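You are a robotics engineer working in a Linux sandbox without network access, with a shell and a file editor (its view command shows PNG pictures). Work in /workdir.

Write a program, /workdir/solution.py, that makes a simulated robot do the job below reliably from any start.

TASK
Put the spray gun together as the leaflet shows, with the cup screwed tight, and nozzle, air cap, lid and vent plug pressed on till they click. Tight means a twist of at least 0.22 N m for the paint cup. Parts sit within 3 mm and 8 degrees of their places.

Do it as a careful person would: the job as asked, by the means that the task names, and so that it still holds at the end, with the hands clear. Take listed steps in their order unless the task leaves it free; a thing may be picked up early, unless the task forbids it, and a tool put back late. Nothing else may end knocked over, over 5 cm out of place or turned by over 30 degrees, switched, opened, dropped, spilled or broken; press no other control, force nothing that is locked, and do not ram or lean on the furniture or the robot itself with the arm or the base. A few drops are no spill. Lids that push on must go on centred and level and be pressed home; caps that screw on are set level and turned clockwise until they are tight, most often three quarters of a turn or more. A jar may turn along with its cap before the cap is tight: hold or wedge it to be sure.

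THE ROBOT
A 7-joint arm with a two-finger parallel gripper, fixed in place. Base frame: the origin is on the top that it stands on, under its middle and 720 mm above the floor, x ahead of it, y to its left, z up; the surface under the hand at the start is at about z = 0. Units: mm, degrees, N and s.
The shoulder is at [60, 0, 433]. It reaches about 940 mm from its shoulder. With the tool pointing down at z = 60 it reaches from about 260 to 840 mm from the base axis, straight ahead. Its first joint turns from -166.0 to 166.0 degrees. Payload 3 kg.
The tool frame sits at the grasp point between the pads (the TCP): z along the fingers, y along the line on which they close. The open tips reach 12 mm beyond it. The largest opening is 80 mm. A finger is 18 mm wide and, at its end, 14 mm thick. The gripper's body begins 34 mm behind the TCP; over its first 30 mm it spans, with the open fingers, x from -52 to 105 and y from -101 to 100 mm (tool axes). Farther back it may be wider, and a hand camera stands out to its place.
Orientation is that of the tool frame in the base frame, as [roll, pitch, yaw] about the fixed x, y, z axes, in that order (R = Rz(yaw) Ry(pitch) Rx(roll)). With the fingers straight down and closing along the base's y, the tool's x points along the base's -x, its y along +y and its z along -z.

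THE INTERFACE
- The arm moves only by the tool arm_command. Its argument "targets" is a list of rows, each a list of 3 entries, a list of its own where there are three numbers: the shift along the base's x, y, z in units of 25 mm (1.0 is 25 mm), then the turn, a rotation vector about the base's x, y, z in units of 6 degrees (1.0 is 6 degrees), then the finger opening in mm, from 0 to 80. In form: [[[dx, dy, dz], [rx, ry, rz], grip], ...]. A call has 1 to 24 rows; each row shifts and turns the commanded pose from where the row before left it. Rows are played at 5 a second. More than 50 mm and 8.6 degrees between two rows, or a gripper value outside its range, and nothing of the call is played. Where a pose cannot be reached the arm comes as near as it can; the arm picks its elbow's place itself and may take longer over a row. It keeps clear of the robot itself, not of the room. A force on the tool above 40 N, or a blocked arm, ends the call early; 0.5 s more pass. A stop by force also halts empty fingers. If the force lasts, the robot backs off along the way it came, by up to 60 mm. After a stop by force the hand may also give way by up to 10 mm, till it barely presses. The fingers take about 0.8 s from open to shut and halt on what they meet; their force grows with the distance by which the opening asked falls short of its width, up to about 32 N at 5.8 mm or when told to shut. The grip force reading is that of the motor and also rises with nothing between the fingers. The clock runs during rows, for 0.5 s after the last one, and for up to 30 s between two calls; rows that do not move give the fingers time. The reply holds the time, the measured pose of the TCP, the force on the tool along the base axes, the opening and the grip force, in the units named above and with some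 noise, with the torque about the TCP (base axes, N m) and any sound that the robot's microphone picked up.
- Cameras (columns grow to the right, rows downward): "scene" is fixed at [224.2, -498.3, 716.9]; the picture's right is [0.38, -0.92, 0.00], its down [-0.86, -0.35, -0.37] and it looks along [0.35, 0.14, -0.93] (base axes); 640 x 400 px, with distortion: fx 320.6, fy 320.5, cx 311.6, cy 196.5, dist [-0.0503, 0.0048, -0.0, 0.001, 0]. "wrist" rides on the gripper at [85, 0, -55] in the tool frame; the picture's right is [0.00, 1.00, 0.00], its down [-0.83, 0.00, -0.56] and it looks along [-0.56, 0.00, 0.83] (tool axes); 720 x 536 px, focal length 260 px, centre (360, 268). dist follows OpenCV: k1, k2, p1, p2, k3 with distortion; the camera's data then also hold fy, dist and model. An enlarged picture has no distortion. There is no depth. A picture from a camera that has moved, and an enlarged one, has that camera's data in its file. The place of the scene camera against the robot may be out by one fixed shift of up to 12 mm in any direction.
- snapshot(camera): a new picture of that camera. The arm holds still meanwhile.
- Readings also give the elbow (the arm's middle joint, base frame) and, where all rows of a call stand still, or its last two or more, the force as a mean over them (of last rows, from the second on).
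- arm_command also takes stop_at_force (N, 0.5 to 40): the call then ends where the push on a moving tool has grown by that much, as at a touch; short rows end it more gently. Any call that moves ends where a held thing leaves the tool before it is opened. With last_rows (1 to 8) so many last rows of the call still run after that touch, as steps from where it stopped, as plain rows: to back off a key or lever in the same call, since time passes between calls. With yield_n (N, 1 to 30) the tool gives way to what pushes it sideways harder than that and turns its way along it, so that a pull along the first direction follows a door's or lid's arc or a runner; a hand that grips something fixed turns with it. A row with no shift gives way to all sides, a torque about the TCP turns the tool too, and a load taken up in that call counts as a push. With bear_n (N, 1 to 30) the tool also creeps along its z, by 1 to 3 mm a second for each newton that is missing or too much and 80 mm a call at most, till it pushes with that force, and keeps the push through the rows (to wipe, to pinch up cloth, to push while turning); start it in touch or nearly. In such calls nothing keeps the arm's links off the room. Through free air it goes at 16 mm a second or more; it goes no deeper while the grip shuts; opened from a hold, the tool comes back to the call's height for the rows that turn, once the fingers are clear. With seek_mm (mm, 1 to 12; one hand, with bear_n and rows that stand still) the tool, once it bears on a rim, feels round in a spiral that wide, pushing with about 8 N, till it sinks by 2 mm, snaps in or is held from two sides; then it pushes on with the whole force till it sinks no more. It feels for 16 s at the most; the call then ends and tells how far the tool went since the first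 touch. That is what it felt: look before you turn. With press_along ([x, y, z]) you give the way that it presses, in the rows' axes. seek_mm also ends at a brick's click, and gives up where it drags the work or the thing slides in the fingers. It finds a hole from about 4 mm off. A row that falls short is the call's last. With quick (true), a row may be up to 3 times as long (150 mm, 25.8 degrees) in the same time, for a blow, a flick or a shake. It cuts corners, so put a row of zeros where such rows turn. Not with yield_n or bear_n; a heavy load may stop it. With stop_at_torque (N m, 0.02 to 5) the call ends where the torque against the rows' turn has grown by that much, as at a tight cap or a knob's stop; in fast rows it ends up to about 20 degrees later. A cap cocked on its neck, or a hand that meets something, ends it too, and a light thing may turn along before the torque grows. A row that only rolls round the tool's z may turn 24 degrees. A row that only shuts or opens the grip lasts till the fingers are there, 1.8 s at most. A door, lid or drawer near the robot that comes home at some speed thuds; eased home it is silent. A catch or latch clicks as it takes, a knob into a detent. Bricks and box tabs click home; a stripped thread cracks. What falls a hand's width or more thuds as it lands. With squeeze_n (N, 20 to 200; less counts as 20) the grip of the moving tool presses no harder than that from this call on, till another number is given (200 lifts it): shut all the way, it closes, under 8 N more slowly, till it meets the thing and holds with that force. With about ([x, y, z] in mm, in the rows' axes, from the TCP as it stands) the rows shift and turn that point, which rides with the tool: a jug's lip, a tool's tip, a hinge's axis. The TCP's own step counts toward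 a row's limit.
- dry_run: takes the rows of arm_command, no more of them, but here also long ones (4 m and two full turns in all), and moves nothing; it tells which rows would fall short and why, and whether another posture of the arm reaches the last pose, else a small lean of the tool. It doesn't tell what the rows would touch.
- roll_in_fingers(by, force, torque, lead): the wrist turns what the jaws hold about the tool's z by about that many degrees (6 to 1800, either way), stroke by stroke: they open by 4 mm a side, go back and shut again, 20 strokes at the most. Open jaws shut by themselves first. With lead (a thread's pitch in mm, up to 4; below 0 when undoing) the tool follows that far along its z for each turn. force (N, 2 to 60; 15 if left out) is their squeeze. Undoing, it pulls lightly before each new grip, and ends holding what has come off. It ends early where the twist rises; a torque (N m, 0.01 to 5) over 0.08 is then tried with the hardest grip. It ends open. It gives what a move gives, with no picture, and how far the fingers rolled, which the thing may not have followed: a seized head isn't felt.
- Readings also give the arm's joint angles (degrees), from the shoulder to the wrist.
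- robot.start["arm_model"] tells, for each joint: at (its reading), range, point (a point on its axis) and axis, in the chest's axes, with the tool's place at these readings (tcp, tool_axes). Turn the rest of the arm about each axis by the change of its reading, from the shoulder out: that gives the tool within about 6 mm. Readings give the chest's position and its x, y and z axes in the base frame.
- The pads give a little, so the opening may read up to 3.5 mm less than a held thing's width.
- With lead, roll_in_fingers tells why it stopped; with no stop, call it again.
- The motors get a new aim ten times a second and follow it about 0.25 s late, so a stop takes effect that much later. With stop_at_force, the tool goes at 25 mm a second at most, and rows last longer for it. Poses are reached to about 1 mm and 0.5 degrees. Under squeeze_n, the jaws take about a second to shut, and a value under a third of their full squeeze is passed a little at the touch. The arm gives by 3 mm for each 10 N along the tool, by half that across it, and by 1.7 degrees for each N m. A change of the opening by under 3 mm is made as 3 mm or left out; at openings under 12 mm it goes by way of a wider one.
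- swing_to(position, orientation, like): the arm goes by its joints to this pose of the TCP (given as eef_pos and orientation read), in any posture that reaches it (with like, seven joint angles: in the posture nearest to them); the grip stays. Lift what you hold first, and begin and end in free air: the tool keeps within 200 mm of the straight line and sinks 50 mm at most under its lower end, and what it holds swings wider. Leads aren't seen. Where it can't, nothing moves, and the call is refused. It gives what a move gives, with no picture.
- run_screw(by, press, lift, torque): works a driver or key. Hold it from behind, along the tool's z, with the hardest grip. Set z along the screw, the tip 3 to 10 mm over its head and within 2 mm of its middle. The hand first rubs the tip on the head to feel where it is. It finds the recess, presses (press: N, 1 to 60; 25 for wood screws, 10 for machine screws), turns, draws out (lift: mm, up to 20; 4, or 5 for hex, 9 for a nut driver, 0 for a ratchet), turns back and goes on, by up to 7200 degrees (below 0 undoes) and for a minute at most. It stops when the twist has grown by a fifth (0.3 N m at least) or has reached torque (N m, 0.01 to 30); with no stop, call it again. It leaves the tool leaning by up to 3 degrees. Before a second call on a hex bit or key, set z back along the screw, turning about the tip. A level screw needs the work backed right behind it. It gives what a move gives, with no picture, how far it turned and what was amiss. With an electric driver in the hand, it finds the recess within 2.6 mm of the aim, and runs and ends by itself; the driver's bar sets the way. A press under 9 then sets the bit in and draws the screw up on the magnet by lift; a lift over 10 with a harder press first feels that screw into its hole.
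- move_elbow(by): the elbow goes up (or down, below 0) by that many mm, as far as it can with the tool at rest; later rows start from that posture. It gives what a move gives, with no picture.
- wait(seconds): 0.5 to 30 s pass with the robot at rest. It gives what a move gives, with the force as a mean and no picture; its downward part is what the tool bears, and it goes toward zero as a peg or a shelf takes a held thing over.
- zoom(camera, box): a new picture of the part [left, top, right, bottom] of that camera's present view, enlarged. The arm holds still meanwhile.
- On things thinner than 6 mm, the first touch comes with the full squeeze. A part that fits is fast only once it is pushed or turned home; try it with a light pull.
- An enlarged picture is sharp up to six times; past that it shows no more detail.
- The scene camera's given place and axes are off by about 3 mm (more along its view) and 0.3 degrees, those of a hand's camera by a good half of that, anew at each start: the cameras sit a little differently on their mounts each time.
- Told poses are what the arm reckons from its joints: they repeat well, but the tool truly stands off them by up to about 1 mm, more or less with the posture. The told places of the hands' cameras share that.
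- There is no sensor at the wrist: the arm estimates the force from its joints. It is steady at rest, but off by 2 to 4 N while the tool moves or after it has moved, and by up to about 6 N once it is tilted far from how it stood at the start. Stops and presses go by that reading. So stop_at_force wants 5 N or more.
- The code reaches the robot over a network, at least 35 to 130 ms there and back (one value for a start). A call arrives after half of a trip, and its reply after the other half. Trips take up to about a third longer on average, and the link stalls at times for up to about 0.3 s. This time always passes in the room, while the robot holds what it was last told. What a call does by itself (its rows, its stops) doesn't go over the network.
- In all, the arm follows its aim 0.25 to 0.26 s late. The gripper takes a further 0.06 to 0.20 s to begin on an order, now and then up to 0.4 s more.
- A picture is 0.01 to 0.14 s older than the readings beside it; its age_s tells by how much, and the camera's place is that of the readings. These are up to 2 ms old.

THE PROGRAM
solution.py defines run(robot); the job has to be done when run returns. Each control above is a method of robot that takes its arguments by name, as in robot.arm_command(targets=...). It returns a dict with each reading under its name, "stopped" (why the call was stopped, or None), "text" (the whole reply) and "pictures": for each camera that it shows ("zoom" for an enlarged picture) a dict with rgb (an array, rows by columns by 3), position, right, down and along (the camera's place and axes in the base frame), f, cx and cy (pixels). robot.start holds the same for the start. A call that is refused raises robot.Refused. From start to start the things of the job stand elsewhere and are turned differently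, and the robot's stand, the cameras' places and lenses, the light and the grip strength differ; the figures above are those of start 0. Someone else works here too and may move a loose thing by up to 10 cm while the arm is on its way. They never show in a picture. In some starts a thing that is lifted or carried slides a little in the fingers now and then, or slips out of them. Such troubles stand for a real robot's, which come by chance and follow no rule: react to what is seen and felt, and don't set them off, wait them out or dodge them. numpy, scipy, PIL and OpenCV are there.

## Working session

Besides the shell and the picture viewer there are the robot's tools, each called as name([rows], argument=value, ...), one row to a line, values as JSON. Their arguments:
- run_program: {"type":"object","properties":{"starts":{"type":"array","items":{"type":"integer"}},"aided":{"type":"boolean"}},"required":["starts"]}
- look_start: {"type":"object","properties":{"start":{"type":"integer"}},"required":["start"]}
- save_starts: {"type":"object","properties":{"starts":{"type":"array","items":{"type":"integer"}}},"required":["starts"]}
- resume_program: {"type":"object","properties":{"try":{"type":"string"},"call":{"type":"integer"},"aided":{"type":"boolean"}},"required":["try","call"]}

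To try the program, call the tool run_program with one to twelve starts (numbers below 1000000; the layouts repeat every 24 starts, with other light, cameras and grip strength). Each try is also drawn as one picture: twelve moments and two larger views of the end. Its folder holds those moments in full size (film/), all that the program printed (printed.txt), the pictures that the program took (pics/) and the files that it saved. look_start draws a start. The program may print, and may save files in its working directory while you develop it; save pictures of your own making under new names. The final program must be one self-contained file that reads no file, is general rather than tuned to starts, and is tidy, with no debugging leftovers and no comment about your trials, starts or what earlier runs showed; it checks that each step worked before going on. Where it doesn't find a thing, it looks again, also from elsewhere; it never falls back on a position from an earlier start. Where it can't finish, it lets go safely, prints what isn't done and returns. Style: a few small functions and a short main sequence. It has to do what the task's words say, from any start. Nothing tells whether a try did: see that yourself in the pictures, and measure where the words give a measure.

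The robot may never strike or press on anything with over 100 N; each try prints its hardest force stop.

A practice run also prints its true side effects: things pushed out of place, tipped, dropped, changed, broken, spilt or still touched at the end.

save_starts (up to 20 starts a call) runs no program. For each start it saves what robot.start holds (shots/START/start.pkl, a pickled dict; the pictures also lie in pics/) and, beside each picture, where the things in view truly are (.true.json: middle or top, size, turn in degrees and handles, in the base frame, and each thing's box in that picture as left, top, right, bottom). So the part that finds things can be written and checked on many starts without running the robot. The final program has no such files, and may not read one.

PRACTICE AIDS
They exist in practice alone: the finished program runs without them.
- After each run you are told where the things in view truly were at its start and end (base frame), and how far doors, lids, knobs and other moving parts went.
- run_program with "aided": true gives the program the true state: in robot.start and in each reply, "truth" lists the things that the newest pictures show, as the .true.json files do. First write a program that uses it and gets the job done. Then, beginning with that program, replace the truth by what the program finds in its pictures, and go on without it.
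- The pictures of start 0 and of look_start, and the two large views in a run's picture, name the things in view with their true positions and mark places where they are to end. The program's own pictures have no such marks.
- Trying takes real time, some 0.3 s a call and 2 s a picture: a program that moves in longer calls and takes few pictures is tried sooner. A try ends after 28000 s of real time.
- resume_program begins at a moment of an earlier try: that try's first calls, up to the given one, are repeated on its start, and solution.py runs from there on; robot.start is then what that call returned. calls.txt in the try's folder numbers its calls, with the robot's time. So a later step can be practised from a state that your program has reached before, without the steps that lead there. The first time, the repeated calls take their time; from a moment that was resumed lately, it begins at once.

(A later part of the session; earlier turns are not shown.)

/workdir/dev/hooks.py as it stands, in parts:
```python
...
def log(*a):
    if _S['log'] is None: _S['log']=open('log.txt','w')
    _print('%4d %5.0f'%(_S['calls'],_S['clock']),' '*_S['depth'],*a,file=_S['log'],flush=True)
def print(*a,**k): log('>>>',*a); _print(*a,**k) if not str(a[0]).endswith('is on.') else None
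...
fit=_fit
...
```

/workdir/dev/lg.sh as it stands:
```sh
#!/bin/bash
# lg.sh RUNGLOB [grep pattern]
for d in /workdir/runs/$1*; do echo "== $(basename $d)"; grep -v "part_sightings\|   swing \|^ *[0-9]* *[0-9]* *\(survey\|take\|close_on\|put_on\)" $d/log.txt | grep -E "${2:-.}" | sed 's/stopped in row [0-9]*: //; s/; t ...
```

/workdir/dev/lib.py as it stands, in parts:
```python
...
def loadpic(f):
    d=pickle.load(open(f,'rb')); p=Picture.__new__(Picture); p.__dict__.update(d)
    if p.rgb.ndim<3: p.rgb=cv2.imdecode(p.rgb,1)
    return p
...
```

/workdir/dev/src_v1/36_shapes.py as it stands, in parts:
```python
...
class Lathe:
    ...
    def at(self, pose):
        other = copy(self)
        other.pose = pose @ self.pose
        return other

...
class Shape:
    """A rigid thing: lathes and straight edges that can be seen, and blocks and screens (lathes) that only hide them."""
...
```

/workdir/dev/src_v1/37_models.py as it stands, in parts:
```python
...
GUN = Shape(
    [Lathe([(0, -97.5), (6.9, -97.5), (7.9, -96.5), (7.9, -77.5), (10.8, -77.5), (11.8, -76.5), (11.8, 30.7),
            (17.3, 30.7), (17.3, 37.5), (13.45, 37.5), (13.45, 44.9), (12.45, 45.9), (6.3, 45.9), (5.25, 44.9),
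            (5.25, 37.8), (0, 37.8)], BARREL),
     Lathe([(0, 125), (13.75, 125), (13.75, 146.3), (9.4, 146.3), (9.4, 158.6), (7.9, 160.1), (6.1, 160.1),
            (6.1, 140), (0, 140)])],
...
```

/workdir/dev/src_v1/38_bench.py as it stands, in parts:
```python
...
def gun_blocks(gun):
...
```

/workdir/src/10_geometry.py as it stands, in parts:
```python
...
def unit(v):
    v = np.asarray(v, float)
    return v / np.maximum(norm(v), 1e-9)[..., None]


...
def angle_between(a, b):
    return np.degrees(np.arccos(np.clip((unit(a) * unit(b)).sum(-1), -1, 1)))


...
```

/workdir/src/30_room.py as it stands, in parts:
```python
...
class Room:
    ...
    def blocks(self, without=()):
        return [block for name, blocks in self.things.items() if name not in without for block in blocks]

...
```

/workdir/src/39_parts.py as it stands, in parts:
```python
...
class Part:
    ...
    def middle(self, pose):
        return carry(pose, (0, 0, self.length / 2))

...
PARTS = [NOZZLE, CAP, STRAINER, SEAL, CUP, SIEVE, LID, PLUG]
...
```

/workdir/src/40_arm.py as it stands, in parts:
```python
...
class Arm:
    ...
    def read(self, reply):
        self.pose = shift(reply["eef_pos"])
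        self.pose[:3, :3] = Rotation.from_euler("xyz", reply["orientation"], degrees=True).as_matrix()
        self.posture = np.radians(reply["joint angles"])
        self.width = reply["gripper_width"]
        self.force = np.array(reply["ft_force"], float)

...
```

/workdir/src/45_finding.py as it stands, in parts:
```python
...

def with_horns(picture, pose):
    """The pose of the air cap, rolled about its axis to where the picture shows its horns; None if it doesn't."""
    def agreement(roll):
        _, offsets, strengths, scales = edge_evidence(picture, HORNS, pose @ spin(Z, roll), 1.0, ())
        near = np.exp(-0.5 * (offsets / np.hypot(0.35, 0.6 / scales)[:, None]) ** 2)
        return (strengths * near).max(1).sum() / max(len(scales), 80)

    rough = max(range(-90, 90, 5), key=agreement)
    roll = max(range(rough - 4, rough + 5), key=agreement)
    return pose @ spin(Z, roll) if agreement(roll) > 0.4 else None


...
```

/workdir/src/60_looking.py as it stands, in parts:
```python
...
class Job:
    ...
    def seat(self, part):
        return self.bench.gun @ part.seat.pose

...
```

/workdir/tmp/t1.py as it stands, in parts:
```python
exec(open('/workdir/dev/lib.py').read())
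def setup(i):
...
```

```bash
cd /workdir; for s in 1 4 9; do dev/lg.sh 027_start$s | sed -n '/lid is on/,$p' | grep -v "best_sight\|identify" | cut -c1-200 | head -24; done
```

```text
 360 568 >>> The lid is on.
 360 568 choose_taking vent plug direct c5.9 lean 67 tilt 22 open 5 held [13.71 0. 14.29] at [-167. 52. 8.] 1.7s
 363 577 look_before_taking [0.88 1.56 0. -0.1 -0.27 -1.63] 0.85 err [1.11 -0.06 -0.04] v059_preventplug 0.1s
 363 577 choose_taking vent plug direct c6.7 lean 75 tilt 14 open 5 held [21. 0. 12.97] at [-169. 52. 8.] 2.1s
 367 583 look_before_taking [0.06 0.3 -0. -0.09 -0.22 -0.04] 0.83 err [1.16 0.23 0. ] v060_preventplug 0.1s
 380 597 look_in_hand True [0.26 0.52 0.31 0.15 -0.67 -0.53] 0.84 w 14.6 err [1.23 0.26 -0.26] v061_handventplug 0.1s
 382 605 carry 26 top 323 [-29. -4. 17. 156. 86. 76. -150.] off [3. 0. -4. 0. -0. 0. 0.]
 385 607 look_in_hand True [0.18 -0.41 -0. -0.04 -0.28 0.13] 0.83 w 14.6 err [-0.14 0.04 0.45] v062_handventplug 0.1s
 387 608 look_at_seat [0.48 -0.97 0.05] 0.82 v063_seatventplug 1.0s
 394 617 . {'stop_at_force': 8} at [6.62 2.66 284.6 ] F [-1.97 -2.69 2. ] w 14.6 FSTOP []
 395 628 . {'bear_n': 10, 'seek_mm': 2.5} at [0.89 0.74 282.1 ] F [-0.28 -2.69 1.8 ] w 14.8 SANK ['went: [2.4, 5.4, -2.7]']
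 396 631 . {'stop_at_force': 15} at [0.75 0.31 281.8 ] F [-0.98 -2.41 1.5 ] w 14.8 FSTOP []
 398 632 look_at_seat [0.64 -0.89 -0.08] 0.80 v064_seatventplug 1.0s
 398 632 look_on_gun [-0.05 0.08 0.97] 0.65 col 0.66 HELD tilt 1.2 [-2.92 -1.82 6. ] v065_onventplug 1.2s
 398 632 feel_in True 1.3s
 399 634 . {} at [0.61 0.31 281.1 ] F [-0.49 -1.34 -1.6 ] w 23.7 ['heard: thud']
 400 635 . {} at [35.91 21.05 291. ] F [-2.33 -3.19 -0.1 ] w 23.7 ['heard: thud']
 405 642 look_at_seat [1.12 0.23 -0.01] 0.79 0.8s
 405 642 look_on_gun None 0.30 col 0.00 tilt 1.4 [-850.91 -472.88 -973. ] v066_onventplug 1.1s
 405 642 >>> Trouble with the vent plug: it is not on the gun.
 405 642 get_clear
 407 644 look_at_seat [1.14 0.21 0.02] 0.79 0.7s
 407 644 look_on_gun None 0.30 col 0.00 tilt 1.4 [-850.91 -472.88 -973. ] v067_onventplug 0.9s
 466 728 >>> Trouble with the vent plug: it was not found.
 369 618 >>> The lid is on.
 369 618 choose_taking vent plug direct c5.8 lean 83 tilt 25 open 12 held [14.91 0. 8.19] at [-27. 72. 8.] 3.0s
 376 632 look_before_taking [12.8 22.43 5.21 24.36 42.09 -165.4 ] 0.93 err [1.65 2.22 -0.4 ] v062_preventplug 0.5s
 376 632 choose_taking vent plug direct c6.7 lean 53 tilt 38 open 12 held [10.35 0. 18.7 ] at [-30. 65. 8.] 0.3s
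 381 641 look_before_taking [-1.05 -0.31 0.01 -0.05 0.03 0.5 ] 0.83 err [0.68 1.87 -0.38] v063_preventplug 0.1s
 392 653 look_in_hand True [0.3 -0.33 0.12 0.26 -0.94 -0.34] 0.91 w 14.5 err [0.64 1.29 0.42] v064_handventplug 0.1s
 394 664 carry 30 top 319 [-115. 45. 88. 152. 20. -9. -79.] off [-0. 0. -1. 0. -6. -0. 5.]
 397 667 look_in_hand True [-0.45 0.09 -0.3 -0.01 0.08 -0.15] 0.91 w 14.5 err [0.5 0.52 0.59] v065_handventplug 0.1s
 399 668 look_at_seat [-0.46 0.12 0.41] 0.84 v066_seatventplug 1.0s
 406 677 . {'stop_at_force': 8} at [7.6 1.95 279.4 ] F [1.09 -1.61 3.4 ] w 14.5 FSTOP []
 407 686 . {'bear_n': 10, 'seek_mm': 2.5} at [8.1 1.75 277. ] F [-1.6 -0.59 1. ] w 14.8 SANK ['went: [-0.9, 0.1, -2.0]']
 408 689 . {'stop_at_force': 15} at [8. 1.95 273.2 ] F [-0.81 -1.5 1.4 ] w 14.8 FSTOP ['heard: snap']
 410 690 look_at_seat [-0.41 0.15 0.41] 0.86 v067_seatventplug 1.0s
 410 690 look_on_gun [0.01 0.01 0.61] 0.93 col 0.79 HELD tilt 0.1 [0.89 1.29 1. ] v068_onventplug 1.3s
 410 690 feel_in True 1.3s
 419 703 look_at_seat [0.48 0.41 -0.42] 0.71 0.8s
 419 703 look_on_gun [0. -0.03 0.77] 0.92 col 0.87 tilt 2.0 [0.89 1.29 1. ] v069_onventplug 1.0s
 419 703 >>> The vent plug is on.
 385 599 >>> The lid is on.
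 385 599 choose_taking vent plug MOVE c5.5 lean 90 tilt 5 open 12 held [8.8 0. 9.2] at [-163. -15. 8.] 3.3s
 389 610 look_before_taking [-0.25 0.61 0.01 0.43 0.29 0.23] 0.85 err [-1.17 0.75 -0.15] v064_preventplug 0.1s
 403 625 look_in_hand True [-0.14 0.87 -0.25 0. -1.23 -0.34] 0.73 w 14.6 err [-1.33 0.52 0.72] v065_handventplug 0.1s
 403 625 lay_down
 404 629 carry 18 top 206 [108. 51. -20. 109. 34. 27. -56.] off [1. 1. -1. -0. 2. 0. -1.]
 406 633 . {'stop_at_force': 6} at [-38.7 -198.37 16.7 ] F [-2.2 0.4 2.8] w 14.6 FSTOP []
 412 640 choose_taking vent plug direct c4.9 lean 53 tilt 39 open 12 held [10.35 0. 18.7 ] at [-37. -200. 8.] 0.2s
 415 643 look_before_taking [0.61 1.18 0. -0.18 -0.1 -0.23] 0.85 err [-1.34 0.42 -0.48] v067_preventplug 0.1s
 429 658 look_in_hand True [-0.14 0.95 -0.04 0.02 -2.42 -0.02] 0.86 w 14.6 err [-1.89 0.36 0.4 ] v068_handventplug 0.1s
 430 662 carry 18 top 320 [44. 13. 15. 126. 75. 41. -122.] off [-0. 0. 0. -0. -0. 0. 0.]
 433 665 look_in_hand True [0.31 0.11 0.41 -0.01 0. 0.01] 0.90 w 14.6 err [-1.61 -0.17 0.51] v069_handventplug 0.1s
 435 666 look_at_seat [-0.71 -0.74 1.02] 0.84 v070_seatventplug 0.9s
 442 674 . {'stop_at_force': 8} at [6.27 4.93 282.1 ] F [0.2 0. 0.7] w 14.6 FSTOP []
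 443 681 . {'bear_n': 10, 'seek_mm': 2.5} at [6.57 4.43 281.6 ] F [0. -0.3 0.2] w 14.6 SANK ['went: [-0.4, -0.3, 0.0]']
 444 684 . {'stop_at_force': 15} at [6.67 4.33 275.3 ] F [0.1 2.2 -9. ] w 14.6 FSTOP ['heard: snap']
 446 685 look_at_seat [-0.69 -0.68 1.06] 0.84 v071_seatventplug 0.9s
 446 685 look_on_gun [-0.03 0.06 1.59] 0.93 col 0.76 HELD tilt 1.0 [-0.23 0.73 2. ] v072_onventplug 1.1s
 446 685 feel_in True 1.1s
 453 695 look_at_seat [-0.32 -0.48 0.79] 0.78 0.7s
 453 695 look_on_gun [-0.02 -0.03 1.04] 0.93 col 0.91 tilt 3.6 [-0.23 0.73 2. ] v073_onventplug 1.0s
 453 695 >>> The vent plug is on.
```

```bash
cd /workdir; dev/lg.sh 027_start "carry|SWING|with_horns|^==" 150 | awk '{$1="";$2=""; printf "%s;", $0} /^ *$/{print}' | sed 's/with_horns/H/g; s/ [0-9.]*s;/;/g; s/\.//g; s/  */ /g' | fold -w 3000 | head -c 6000
```

```text
 ; 
 carry 9 top 132 [-44 19 -2 150 -2 11 -44] off [1 -0 -1 0 2 -0 -2]; H None; H ('by 1', 'level -10'); H ('by 0', 'level -01'); carry 12 top 128 [-77 22 24 150 -20 15 -35] off [-0 -0 0 0 1 -1 -1]; H ('by 0', 'level 01'); H ('by 0', 'level -00'); H ('by 1', 'level -10'); H ('by 1', 'level 10'); carry 10 top 229 [-28 11 -9 140 0 30 84] off [1 0 -1 -0 1 0 -0]; carry 19 top 237 [-33 10 -4 138 1 33 -23] off [1 0 -1 -0 0 0 -0]; carry 18 top 286 [-65 49 41 83 -22 120 -167] off [-1 1 1 -0 -1 0 1]; carry 14 top 302 [-41 1 4 138 -1 40 -126] off [2 -0 -2 0 0 -0 -0]; carry 22 top 296 [-36 2 -2 139 0 39 -23] off [-2 -0 2 1 -0 -0 0]; carry 27 top 297 [-72 52 44 136 -89 34 -72] off [-1 1 1 0 -1 1 1]; carry 26 top 332 [-77 22 16 127 68 88 -148] off [13 -2 -14 -1 3 5 -1]; ; 
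 carry 8 top 133 [-37 17 35 158 -51 21 2] off [-0 0 -0 -0 -1 -0 0]; H ('by 2', 'level -20'); H ('by 0', 'level -01'); carry 12 top 128 [-67 29 52 158 -69 22 6] off [-2 1 1 -0 -0 1 -0]; H ('by 2', 'level 18'); H ('by 2', 'level -20'); H ('by 3', 'level -30'); carry 25 top 226 [110 30 -72 163 32 -3 -140] off [-0 -0 1 -0 2 -0 -2]; carry 19 top 236 [20 0 -5 153 0 25 -180] off [-3 -0 3 0 0 -0 -1]; carry 18 top 285 [9 42 0 92 12 127 -171] off [3 0 -4 -0 1 1 -2]; carry 13 top 301 [26 -11 -11 153 -4 38 63] off [-1 -0 1 0 -0 -0 0]; carry 25 top 296 [32 -10 -18 152 -4 38 -117] off [5 -0 -5 -0 -1 0 1]; carry 26 top 323 [-29 -4 17 156 86 76 -150] off [3 0 -4 0 -0 0 0]; ; 
 carry 9 top 131 [-27 21 0 147 0 11 -27] off [-0 -0 0 0 -0 0 0]; H ('by 1', 'level -10'); H ('by 2', 'level -22'); carry 12 top 127 [-58 24 24 147 -28 15 -9] off [0 -0 -0 0 1 -0 -1]; H ('by 0', 'level -03'); H ('by 1', 'level -10'); H ('by 1', 'level -10'); carry 18 top 231 [-54 16 26 136 84 32 44] off [3 -1 -3 0 0 1 0]; carry 17 top 236 [-14 15 -8 131 6 35 63] off [-1 -0 1 0 -1 -0 1]; carry 24 top 271 [-109 61 72 128 12 45 -112] off [0 -1 -0 -0 1 0 -0]; carry 16 top 301 [-32 7 10 130 -2 43 -96] off [0 0 -0 -0 -0 0 0]; carry 14 top 296 [-8 8 -14 131 2 41 51] off [-2 -0 2 -0 -0 0 0]; carry 30 top 319 [-115 45 88 152 20 -9 -79] off [-0 0 -1 0 -6 -0 5]; ; 
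 carry 9 top 132 [30 38 9 114 -12 28 -178] off [0 -0 -0 0 1 -0 -0]; H ('by 1', 'level 10'); H ('by 1', 'level 14'); carry 11 top 129 [37 39 2 114 -3 21 -184] off [1 0 -0 -0 2 0 -2]; H ('by 2', 'level -14'); H ('by 3', 'level 30'); H ('by 2', 'level 20'); H ('by 0', 'level 00'); carry 15 top 225 [30 15 8 134 -4 33 -154] off [-1 -0 1 0 -1 -0 1]; carry 15 top 237 [52 13 -13 135 4 34 -39] off [-4 -0 4 0 -2 -0 1]; carry 19 top 270 [19 46 10 82 23 113 -154] off [2 -0 -2 -0 1 1 -1]; carry 15 top 301 [64 5 -26 134 4 41 96] off [-2 -0 2 0 -0 -0 0]; carry 19 top 299 [129 25 -83 149 10 8 -139] off [0 1 0 0 2 -1 -2]; carry 13 top 70 [3 39 6 135 -10 3 -43] off [0 -0 -0 0 -1 -0 1]; SWING with part; carry 22 top 61 [-12 53 24 121 -14 -4 -45] off [1 -0 -0 -0 -1 0 1]; carry 21 top 319 [-62 81 86 138 -57 44 -44] off [-0 3 0 -0 -3 2 2]; ; 
 carry 9 top 132 [60 28 2 132 -6 22 -23] off [-0 -0 0 -0 -1 0 0]; H ('by 2', 'level 20'); H ('by 0', 'level -00'); carry 12 top 128 [61 27 0 136 -0 18 -28] off [3 -0 -2 -0 4 0 -2]; H ('by 0', 'level -00'); H ('by 1', 'level 10'); H ('by 2', 'level -20'); SWING with part; SWING with part; carry 14 top 238 [64 24 3 118 -5 35 -185] off [-0 0 0 -0 -0 0 0]; SWING with part; carry 14 top 301 [63 18 4 115 -3 48 -51] off [-1 -0 1 0 -0 0 0]; carry 24 top 295 [72 18 -6 116 3 46 49] off [-4 -1 4 1 -2 -1 1]; carry 24 top 259 [65 50 18 109 18 29 61] off [-2 0 2 1 -3 -1 2]; carry 26 top 318 [-23 79 77 134 -32 12 -63] off [-0 1 -0 0 -1 -0 1]; ; 
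 carry 9 top 132 [65 27 -2 133 2 20 -30] off [-1 -0 1 0 -1 -0 1]; H ('by 1', 'level -10'); H ('by 0', 'level 01'); carry 12 top 128 [61 27 0 136 1 16 -30] off [-1 0 1 -0 -1 -0 1]; H ('by 1', 'level 09'); H ('by 3', 'level -30'); H ('by 0', 'level -00'); H ('by 3', 'level 30'); carry 10 top 226 [59 24 7 119 -1 34 -39] off [0 -0 -0 0 0 -0 -1]; carry 15 top 237 [71 22 -4 121 5 30 -12] off [-0 -0 0 0 -0 -0 0]; carry 28 top 229 [48 40 32 143 -85 19 -53] off [-1 0 1 0 -1 0 0]; carry 20 top 286 [22 62 51 73 2 101 -125] off [-1 1 2 -0 -1 0 1]; carry 13 top 301 [98 21 -33 115 14 49 103] off [-0 -0 0 0 -0 -0 0]; carry 14 top 296 [71 18 -5 116 0 46 52] off [-1 0 1 -0 -1 0 0]; carry 18 top 206 [108 51 -20 109 34 27 -56] off [1 1 -1 -0 2 0 -1]; carry 18 top 320 [44 13 15 126 75 41 -122] off [-0 0 0 -0 -0 0 0];
```

```bash
cd /workdir; cat > dev/ins.py <<'E'
import sys,glob,re
for d in sorted(sum((glob.glob('/workdir/runs/'+g+'*') for g in sys.argv[1].split(',')),[])):
    L=open(d+'/log.txt').read().split('\n'); cur=None; out=[]
    for l in L:
        m=re.search(r'put_on (.*)',l)
        if m: cur=[m.group(1)]; out.append(cur); continue
        if cur is None: continue
        if 'stop_at_force' in l or 'bear_n' in l:
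            f=re.search(r"'(stop_at_force|bear_n)': (\d+)",l); at=[float(x) for x in re.search(r'at \[(.*?)\]',l).group(1).split()]
            w=re.search(r'first touch: (\[.*?\])',l)
            cur.append(('S'+(w.group(1).replace(' ','') if w else '') if 'bear' in f.group(1) else 'F'+f.group(2))+':%.1f'%(at[0] if cur[0] in('nozzle','air cap') else at[2])+('*' if 'snap' in l else ''))
        m=re.search(r'look_on_gun (None|\[.*?\]) (\S+).*HELD tilt (\S+) (\[.*?\])?',l)
        if m: cur.append('v%s/%s t%s T%s'%(m.group(1).strip('[]').split()[-1],m.group(2),m.group(3),','.join('%.0f'%float(x) for x in m.group(4).strip('[]').split()) if m.group(4) else ''))
        m=re.search(r'feel_in (\w+)',l)
        if m: cur.append('|' if m.group(1)=='False' else 'ok')
        if 'ok' in cur: cur=None
    for c in out:
        if len(sys.argv)<3 or re.search(sys.argv[2],' '.join(c)): print(d.split('/')[-1].replace('start',''),' '.join(c))
E
python3 dev/ins.py 022,026,027 'S|\|' | sort -k2,2 -s; python3 dev/ins.py 022,026,027 | awk '{print $2}' | sort | uniq -c
```

```text
022_8 cup F8:223.8 S[0.4,2.9,-7.4]:216.4 vNone/0.55 t0.6 T1,0,4 ok
027_7 cup F7:218.6 F8:218.6 S[1.7,-2.1,-4.1]:214.2 vNone/0.32 t2.2 T2,2,12 | F8:210.2 S[-1.2,1.2,-2.0]:208.3 v5.7/0.60 t0.9 T-0,-1,6 ok
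022_3 nozzle F8:59.1 S[-1.4,0.1,0.6]:57.4 F15:56.3 v4.35/0.82 t5.2 T4,1,1 ok
022_3 seal F8:172.8 S[-0.9,-1.3,-1.8]:170.8 F15:166.3 v7.42/0.72 t1.4 T0,1,7 ok
022_8 seal F8:173.2 S[-0.4,-0.2,-6.5]:166.8 F15:166.8 v7.66/0.72 t0.5 T1,0,8 ok
026_0 seal F8:171.9 S[-0.2,-0.1,-11.5]:159.0 F15:158.5 v-0.08/0.65 t1.1 T0,-0,0 ok
026_6 seal F8:172.9 S[-0.2,-0.1,-6.1]:166.5 F15:159.6 v0.39/0.74 t2.2 T-0,0,0 ok
027_1 seal F8:173.6 S[-0.9,-0.7,-5.6]:167.8 F15:166.3 v7.2/0.68 t0.6 T1,0,7 ok
027_4 seal F8:173.8 S[0.3,-0.5,-5.3]:168.4 F15:168.4 v9.92/0.68 t0.3 T1,2,9 ok
027_6 seal F8:174.5 S[-1.0,-0.4,-8.5]:165.0 F15:159.9 v0.3/0.72 t0.4 T1,1,0 ok
022_5 strainer F8:190.1 S[-1.5,0.2,-11.0]:179.0 v-0.13/0.80 t1.0 T0,1,0 ok
022_8 strainer F8:195.2 S[-0.1,-1.0,-10.6]:184.7 v-0.24/0.84 t1.0 T2,-0,0 ok
026_0 strainer F8:194.7 S[-0.4,-0.6,-10.5]:184.3 v0.1/0.79 t0.3 T1,-1,0 ok
026_6 strainer F8:188.9 S[-0.2,-0.3,-10.6]:178.3 v0.5/0.71 t0.4 T-0,0,0 ok
027_1 strainer F8:189.5 S[-0.7,0.1,-10.7]:178.5 v-0.86/0.73 t0.4 T-0,-0,0 ok
027_4 strainer F8:194.7 S[-1.2,0.2,0.1]:184.4 v0.35/0.84 t0.9 T1,1,0 ok
027_6 strainer F8:189.0 S[-0.8,-0.4,-10.5]:178.7 v-0.08/0.83 t1.1 T1,-0,0 ok
022_3 vent plug F8:277.8 S[-2.9,-0.9,0.1]:277.6 F15:275.6 v5.21/0.60 t1.5 T-2,-0,5 F21:275.7 v5.02/0.54 t1.4 T-2,-0,5 F27:275.7 v4.97/0.49 t1.3 T-2,-0,5 ok
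022_5 vent plug F8:278.4 S[0.9,0.3,-2.2]:276.0 F15:273.2 v2.28/0.98 t1.1 T0,1,2 ok
022_8 vent plug F8:279.6 S[-0.2,0.1,-2.3]:277.1 F15:274.8 v2.1/0.92 t0.8 T1,0,2 ok
026_6 vent plug F8:281.2 S[1.1,0.6,0.3]:281.3 F15:279.0 v4.42/0.96 t1.4 T-0,0,5 ok
027_0 vent plug F8:275.0 S[-1.3,-0.5,-0.2]:274.5 F15:272.3 v4.66/0.83 t2.4 T1,-0,5 ok
027_1 vent plug F8:284.6 S[2.4,5.4,-2.7]:282.1 F15:281.8 v0.97/0.65 t1.2 T-3,-2,6 ok
027_4 vent plug F8:279.4 S[-0.9,0.1,-2.0]:277.0 F15:273.2* v0.61/0.93 t0.1 T1,1,1 ok
027_6 vent plug F8:280.2 S[-0.1,-1.4,0.4]:279.5 F15:277.1 v4.71/0.90 t4.6 T-1,-0,5 ok
027_7 vent plug F8:278.8 S[0.5,-1.2,-0.1]:278.4 F15:273.6 v2.04/0.98 t0.8 T1,-0,2 ok
027_9 vent plug F8:282.1 S[-0.4,-0.3,0.0]:281.6 F15:275.3* v1.59/0.93 t1.0 T-0,1,2 ok
     19 air
     11 cup
     10 lid
     14 nozzle
     11 seal
     10 sieve
     12 strainer
     11 vent
```

```bash
cd /workdir; cat > tmp/i2.py <<'E'
exec(open('/workdir/dev/lib.py').read())
import re
NAMES={p.name:p for p in PARTS}
R={}
for d in sorted(sum((glob.glob('/workdir/runs/'+g+'*') for g in sys.argv[1].split(',')),[])):
    L=open(d+'/log.txt').read().split('\n'); cur=None
    for l in L:
        m=re.search(r'put_on (.*)',l)
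        if m: cur=NAMES[m.group(1)]; err=None; went=None; first=True; continue
        if cur is None: continue
        m=re.search(r'look_in_hand True.*err \[(.*?)\] (v\S+)',l)
        if m and first: err=np.array(m.group(1).split(),float); hp=loadpic(d+'/'+m.group(2)+'.pkl')
        m=re.search(r'look_at_seat \[(.*?)\] \S+ (v\S+)',l)
        if m and first: so=np.array(m.group(1).split(),float); first=False
        m=re.search(r'first touch: \[(.*?)\]',l)
        if m and went is None: went=np.array(m.group(1).split(','),float)
        m=re.search(r'look_on_gun .*tilt \S+ \[(.*?)\] v',l)
        if m: T=np.array(m.group(1).split(),float)
        if ' is on.' in l:
            G=hp.gun; seat=G@cur.seat.pose; ax=seat[:3,2]; sight=cur.middle(hp.items[0])-hp.eye; a=unit(sight-ax*(sight@ax)); b=np.cross(ax,a)
            serr=G[:3,:3]@(so-T)   # seen seat - true seat
            mis=serr-err           # where the true part ends relative to the true seat
            print(d[14:].replace('start',''),'%-9s'%cur.name,'view %3.0f'%angle_between(-sight,ax),'hand(sight) %5.1f'%(err@unit(sight)),'handz %5.1f'%err[2],'seatz %5.1f'%so[2],'mis a %5.1f b %5.1f'%(mis@a,mis@b),'' if went is None else 'seek a %5.1f b %5.1f'%(-went@a,-went@b))
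            R.setdefault(cur.name,[]).append((mis@a,mis@b,err@unit(sight),so[2]))
            cur=None
for k,v in R.items(): print(k,np.mean(v,0),np.std(v,0))
E
python3 tmp/i2.py 022,026,027 > tmp/o1.txt; grep -E "strainer|plug|cup" tmp/o1.txt | sort -k2,2 -s | head -40; tail -8 tmp/o1.txt
```

```text
cup [ 0.68 -0.21 -0.35  0.32] [1.17 0.4  0.67 0.32]
strainer [-1.18  0.02  1.1   0.46] [0.88 0.49 1.02 0.51]
022_3 cup       view  96 hand(sight)  -1.4 handz  -0.9 seatz  -0.4 mis a   1.5 b   0.1 
022_5 cup       view 113 hand(sight)  -0.3 handz   0.2 seatz   0.8 mis a   1.7 b   0.3 
022_8 cup       view 106 hand(sight)  -1.5 handz   0.7 seatz   0.6 mis a   3.2 b   0.4 seek a   2.9 b   0.4
026_6 cup       view 120 hand(sight)  -0.1 handz  -0.6 seatz   0.4 mis a  -0.3 b  -0.2 
027_0 cup       view 106 hand(sight)  -0.3 handz  -0.0 seatz   0.0 mis a  -0.8 b  -0.9 
027_1 cup       view 131 hand(sight)  -0.7 handz  -0.2 seatz   0.4 mis a   0.1 b  -0.4 
027_4 cup       view 119 hand(sight)  -0.1 handz  -1.2 seatz   0.0 mis a   1.0 b  -0.6 
027_6 cup       view 121 hand(sight)   0.2 handz   0.3 seatz   0.4 mis a  -0.1 b  -0.1 
027_7 cup       view 142 hand(sight)   0.0 handz  -0.3 seatz   0.2 mis a  -0.3 b  -0.6 seek a  -0.4 b   2.7
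027_9 cup       view 105 hand(sight)   0.8 handz   0.7 seatz   0.7 mis a   0.7 b  -0.2 
vent plug [ 0.73  0.28 -0.02  0.26] [0.82 0.48 0.87 0.46]
022_3 strainer  view  53 hand(sight)   0.4 handz  -0.1 seatz   0.3 mis a  -1.2 b  -0.5 
022_5 strainer  view  52 hand(sight)   2.1 handz   0.3 seatz   1.4 mis a  -1.9 b   0.0 seek a  -1.5 b  -0.2
022_8 strainer  view  50 hand(sight)   2.4 handz  -0.5 seatz   0.7 mis a  -1.5 b  -0.6 seek a  -1.0 b   0.1
026_0 strainer  view  51 hand(sight)   2.0 handz  -0.6 seatz   0.4 mis a  -2.2 b   0.5 seek a  -0.7 b   0.2
026_6 strainer  view  51 hand(sight)   0.3 handz   0.1 seatz   0.5 mis a  -0.5 b   0.0 seek a  -0.3 b  -0.2
027_0 strainer  view  52 hand(sight)   1.3 handz   0.2 seatz   0.4 mis a  -2.2 b   0.2 
027_1 strainer  view  23 hand(sight)   1.9 handz  -2.0 seatz  -0.0 mis a  -0.8 b  -0.8 seek a  -0.7 b  -0.2
027_4 strainer  view   8 hand(sight)  -0.3 handz   0.1 seatz  -0.0 mis a  -0.7 b   0.3 seek a  -1.0 b   0.6
027_6 strainer  view  54 hand(sight)   0.9 handz  -0.6 seatz   0.6 mis a  -0.8 b   0.1 seek a  -0.9 b  -0.2
027_7 strainer  view 118 hand(sight)  -0.8 handz   0.1 seatz  -0.3 mis a   0.8 b   1.0 
027_9 strainer  view  55 hand(sight)   1.8 handz   0.1 seatz   1.4 mis a  -2.0 b  -0.1 
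022_3 vent plug view 112 hand(sight)  -0.1 handz   0.5 seatz  -0.4 mis a   0.3 b   0.4 seek a  -3.0 b  -0.1
022_5 vent plug view 123 hand(sight)   1.6 handz   1.1 seatz   0.8 mis a   0.5 b   0.6 seek a   0.8 b   0.5
022_8 vent plug view 109 hand(sight)  -0.8 handz   0.0 seatz   0.6 mis a   2.4 b   0.3 seek a  -0.1 b   0.2
026_6 vent plug view  95 hand(sight)  -1.2 handz   0.1 seatz   0.3 mis a   1.2 b   1.3 seek a   1.1 b   0.6
027_0 vent plug view 134 hand(sight)  -1.0 handz  -0.7 seatz  -0.1 mis a   1.2 b   0.0 seek a   1.3 b  -0.6
027_4 vent plug view 102 hand(sight)   0.7 handz   0.6 seatz   0.4 mis a   1.0 b   0.4 seek a   0.8 b  -0.3
027_6 vent plug view  96 hand(sight)  -0.3 handz   0.7 seatz   0.1 mis a   0.2 b  -0.2 seek a   1.3 b  -0.5
027_7 vent plug view 118 hand(sight)   0.1 handz   0.2 seatz  -0.3 mis a  -0.8 b   0.1 seek a   1.3 b  -0.2
027_9 vent plug view  99 hand(sight)   0.8 handz   0.5 seatz   1.0 mis a   0.5 b  -0.5 seek a   0.1 b  -0.5
nozzle [-0.59  0.01  1.    0.36] [0.65 0.38 0.55 0.31]
air cap [-0.15 -0.14  0.4   0.28] [0.44 0.19 0.72 0.36]
strainer [-1.18  0.02  1.1   0.46] [0.88 0.49 1.02 0.51]
seal [-0.76 -0.14  1.06  0.33] [0.55 0.61 1.43 0.56]
cup [ 0.68 -0.21 -0.35  0.32] [1.17 0.4  0.67 0.32]
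sieve [-0.37  0.35  0.14  0.35] [0.51 0.82 0.69 0.65]
lid [-0.33 -0.17  0.08  0.15] [0.67 0.61 0.61 0.8 ]
vent plug [ 0.73  0.28 -0.02  0.26] [0.82 0.48 0.87 0.46]
```

```bash
cd /workdir; cat > tmp/i3.py <<'E'
exec(open('/workdir/dev/lib.py').read())
import re
NAMES={p.name:p for p in PARTS}
R={}
for d in sorted(sum((glob.glob('/workdir/runs/'+g+'*') for g in sys.argv[1].split(',')),[])):
    L=open(d+'/log.txt').read().split('\n'); cur=None
    for l in L:
        m=re.search(r'put_on (.*)',l)
        if m: cur=NAMES[m.group(1)]; err=None; went=None; first=True; continue
        if cur is None: continue
        m=re.search(r'look_in_hand True.*err \[(.*?)\] (v\S+)',l)
        if m and first: err=np.array(m.group(1).split(),float); hp=loadpic(d+'/'+m.group(2)+'.pkl')
        m=re.search(r'look_at_seat \[(.*?)\] \S+ (v\S+)',l)
        if m and first: so=np.array(m.group(1).split(),float); first=False; sp=loadpic(d+'/'+m.group(2)+'.pkl')
        m=re.search(r'first touch: \[(.*?)\]',l)
        if m and went is None: went=np.array(m.group(1).split(','),float)
        m=re.search(r'look_on_gun .*tilt \S+ \[(.*?)\] v',l)
        if m: T=np.array(m.group(1).split(),float)
        if ' is on.' in l:
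            G=hp.gun; seat=G@cur.seat.pose; ax=seat[:3,2]; sight=cur.middle(hp.items[0])-hp.eye; a=unit(sight-ax*(sight@ax)); b=np.cross(ax,a)
            serr=G[:3,:3]@(so-T); mis=serr-err
            h,sh=fit(cur.shape,hp.items[0],[hp],(5,5,5,3,3,3),1.0,gun_blocks(G),size_doubt=0)
            dh=cur.middle(h)-cur.middle(hp.items[0])
            lathes=GUN.lathes+[l.at(NAMES[n].seat.pose) for n in hp.mounted for l in NAMES[n].shape.lathes]
            g,sg=fit(Shape(lathes,blocks=GUN.blocks),sp.items[0],[sp],(5,5,5,.03,.03,.1),1.0,cur.blocks(hp.items[0]),size_doubt=0)
            ds=(g@cur.seat.pose)[:3,3]-(sp.items[0]@cur.seat.pose)[:3,3]
            print(d[14:].replace('start',''),'%-9s'%cur.name,'view %3.0f'%angle_between(-sight,ax),'handerr(sight) %5.1f size %5.1f'%(err@unit(sight),dh@unit(sight)),'seaterr a %5.1f size %5.1f'%(serr@a,ds@a),'mis a %5.1f -> %5.1f'%(mis@a,(mis+ds-dh)@a),'' if went is None else 'seek a %5.1f'%(-went@a))
            R.setdefault(cur.name,[]).append((mis@a,(mis-dh)@a,(mis+ds)@a,(mis+ds-dh)@a,dh@unit(sight),ds@a))
            cur=None
for k,v in R.items(): print(k,np.mean(v,0),np.std(v,0))
E
export OMP_NUM_THREADS=1 OPENBLAS_NUM_THREADS=1; python3 tmp/i3.py 022,026,027 > tmp/o1.txt; grep -E "^0.*(strainer|plug)" tmp/o1.txt | sort -k2,2 -s | head -40; tail -8 tmp/o1.txt
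```

```text
022_3 strainer  view  53 handerr(sight)   0.4 size   1.1 seaterr a  -0.8 size   0.3 mis a  -1.2 ->  -1.8 
022_5 strainer  view  52 handerr(sight)   2.1 size   0.9 seaterr a   1.0 size   0.4 mis a  -1.9 ->  -2.2 seek a  -1.5
022_8 strainer  view  50 handerr(sight)   2.4 size   1.2 seaterr a   1.2 size   0.6 mis a  -1.5 ->  -1.8 seek a  -1.0
026_0 strainer  view  51 handerr(sight)   2.0 size   0.9 seaterr a  -0.0 size   0.4 mis a  -2.2 ->  -2.4 seek a  -0.7
026_6 strainer  view  51 handerr(sight)   0.3 size  -0.3 seaterr a  -0.1 size  -0.1 mis a  -0.5 ->  -0.3 seek a  -0.3
027_0 strainer  view  52 handerr(sight)   1.3 size   1.8 seaterr a  -0.3 size   0.3 mis a  -2.2 ->  -3.3 
027_1 strainer  view  23 handerr(sight)   1.9 size   1.2 seaterr a  -0.7 size   0.0 mis a  -0.8 ->  -1.1 seek a  -0.7
027_4 strainer  view   8 handerr(sight)  -0.3 size  -0.9 seaterr a  -1.8 size  -0.1 mis a  -0.7 ->  -0.6 seek a  -1.0
027_6 strainer  view  54 handerr(sight)   0.9 size   0.8 seaterr a  -0.2 size  -0.0 mis a  -0.8 ->  -1.5 seek a  -0.9
027_7 strainer  view 118 handerr(sight)  -0.8 size   2.5 seaterr a  -0.1 size  -1.0 mis a   0.8 ->  -2.4 
027_9 strainer  view  55 handerr(sight)   1.8 size   0.5 seaterr a   0.3 size   0.1 mis a  -2.0 ->  -2.3 
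022_3 vent plug view 112 handerr(sight)  -0.1 size  -0.0 seaterr a   0.0 size  -0.5 mis a   0.3 ->  -0.2 seek a  -3.0
022_5 vent plug view 123 handerr(sight)   1.6 size   1.2 seaterr a   1.6 size  -0.7 mis a   0.5 ->  -1.2 seek a   0.8
022_8 vent plug view 109 handerr(sight)  -0.8 size   1.8 seaterr a   1.6 size  -0.3 mis a   2.4 ->   0.4 seek a  -0.1
026_6 vent plug view  95 handerr(sight)  -1.2 size  -1.4 seaterr a   0.0 size  -0.0 mis a   1.2 ->   2.6 seek a   1.1
027_0 vent plug view 134 handerr(sight)  -1.0 size   2.6 seaterr a   0.5 size  -0.3 mis a   1.2 ->  -1.1 seek a   1.3
027_4 vent plug view 102 handerr(sight)   0.7 size   0.0 seaterr a   1.6 size   0.1 mis a   1.0 ->   1.0 seek a   0.8
027_6 vent plug view  96 handerr(sight)  -0.3 size  -0.9 seaterr a  -0.1 size  -0.2 mis a   0.2 ->   1.0 seek a   1.3
027_7 vent plug view 118 handerr(sight)   0.1 size  -0.4 seaterr a  -0.8 size  -0.3 mis a  -0.8 ->  -0.8 seek a   1.3
027_9 vent plug view  99 handerr(sight)   0.8 size   0.4 seaterr a   1.2 size  -0.1 mis a   0.5 ->   0.0 seek a   0.1
nozzle [-0.59 -0.27 -0.78 -0.47 -0.5  -0.19] [0.65 0.63 0.56 0.52 0.29 0.32]
air cap [-0.15  0.4  -0.2   0.36 -0.94 -0.05] [0.44 0.44 0.43 0.39 0.38 0.18]
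strainer [-1.18 -1.89 -1.08 -1.8   0.88  0.09] [0.88 0.98 0.57 0.83 0.89 0.42]
seal [-0.76 -0.78 -0.77 -0.78  0.02 -0.  ] [0.55 0.5  0.8  0.79 0.42 0.43]
cup [ 0.68 -0.11  0.46 -0.33  0.84 -0.22] [1.17 0.52 1.03 0.68 0.94 0.57]
sieve [-0.37 -0.73 -0.3  -0.66  0.49  0.07] [0.51 0.34 0.53 0.3  0.48 0.28]
lid [-0.33 -0.15 -0.32 -0.14 -0.24  0.  ] [0.67 0.42 0.67 0.4  0.65 0.5 ]
vent plug [ 0.73  0.46  0.47  0.2   0.37 -0.26] [0.82 0.99 0.91 1.15 1.22 0.24]
```

```bash
cd /workdir; wc -l src/*.py; ls
```

```text
  103 src/10_geometry.py
  119 src/20_kinematics.py
  175 src/30_room.py
   64 src/35_picture.py
  143 src/36_shapes.py
   29 src/37_models.py
   45 src/38_bench.py
  113 src/39_parts.py
  196 src/40_arm.py
  155 src/45_finding.py
  146 src/50_planning.py
  239 src/60_looking.py
  137 src/65_handling.py
  148 src/70_assembling.py
   33 src/80_main.py
 1845 total
data
dev
pics
runs
shots
solution.py
src
start0
tmp
```

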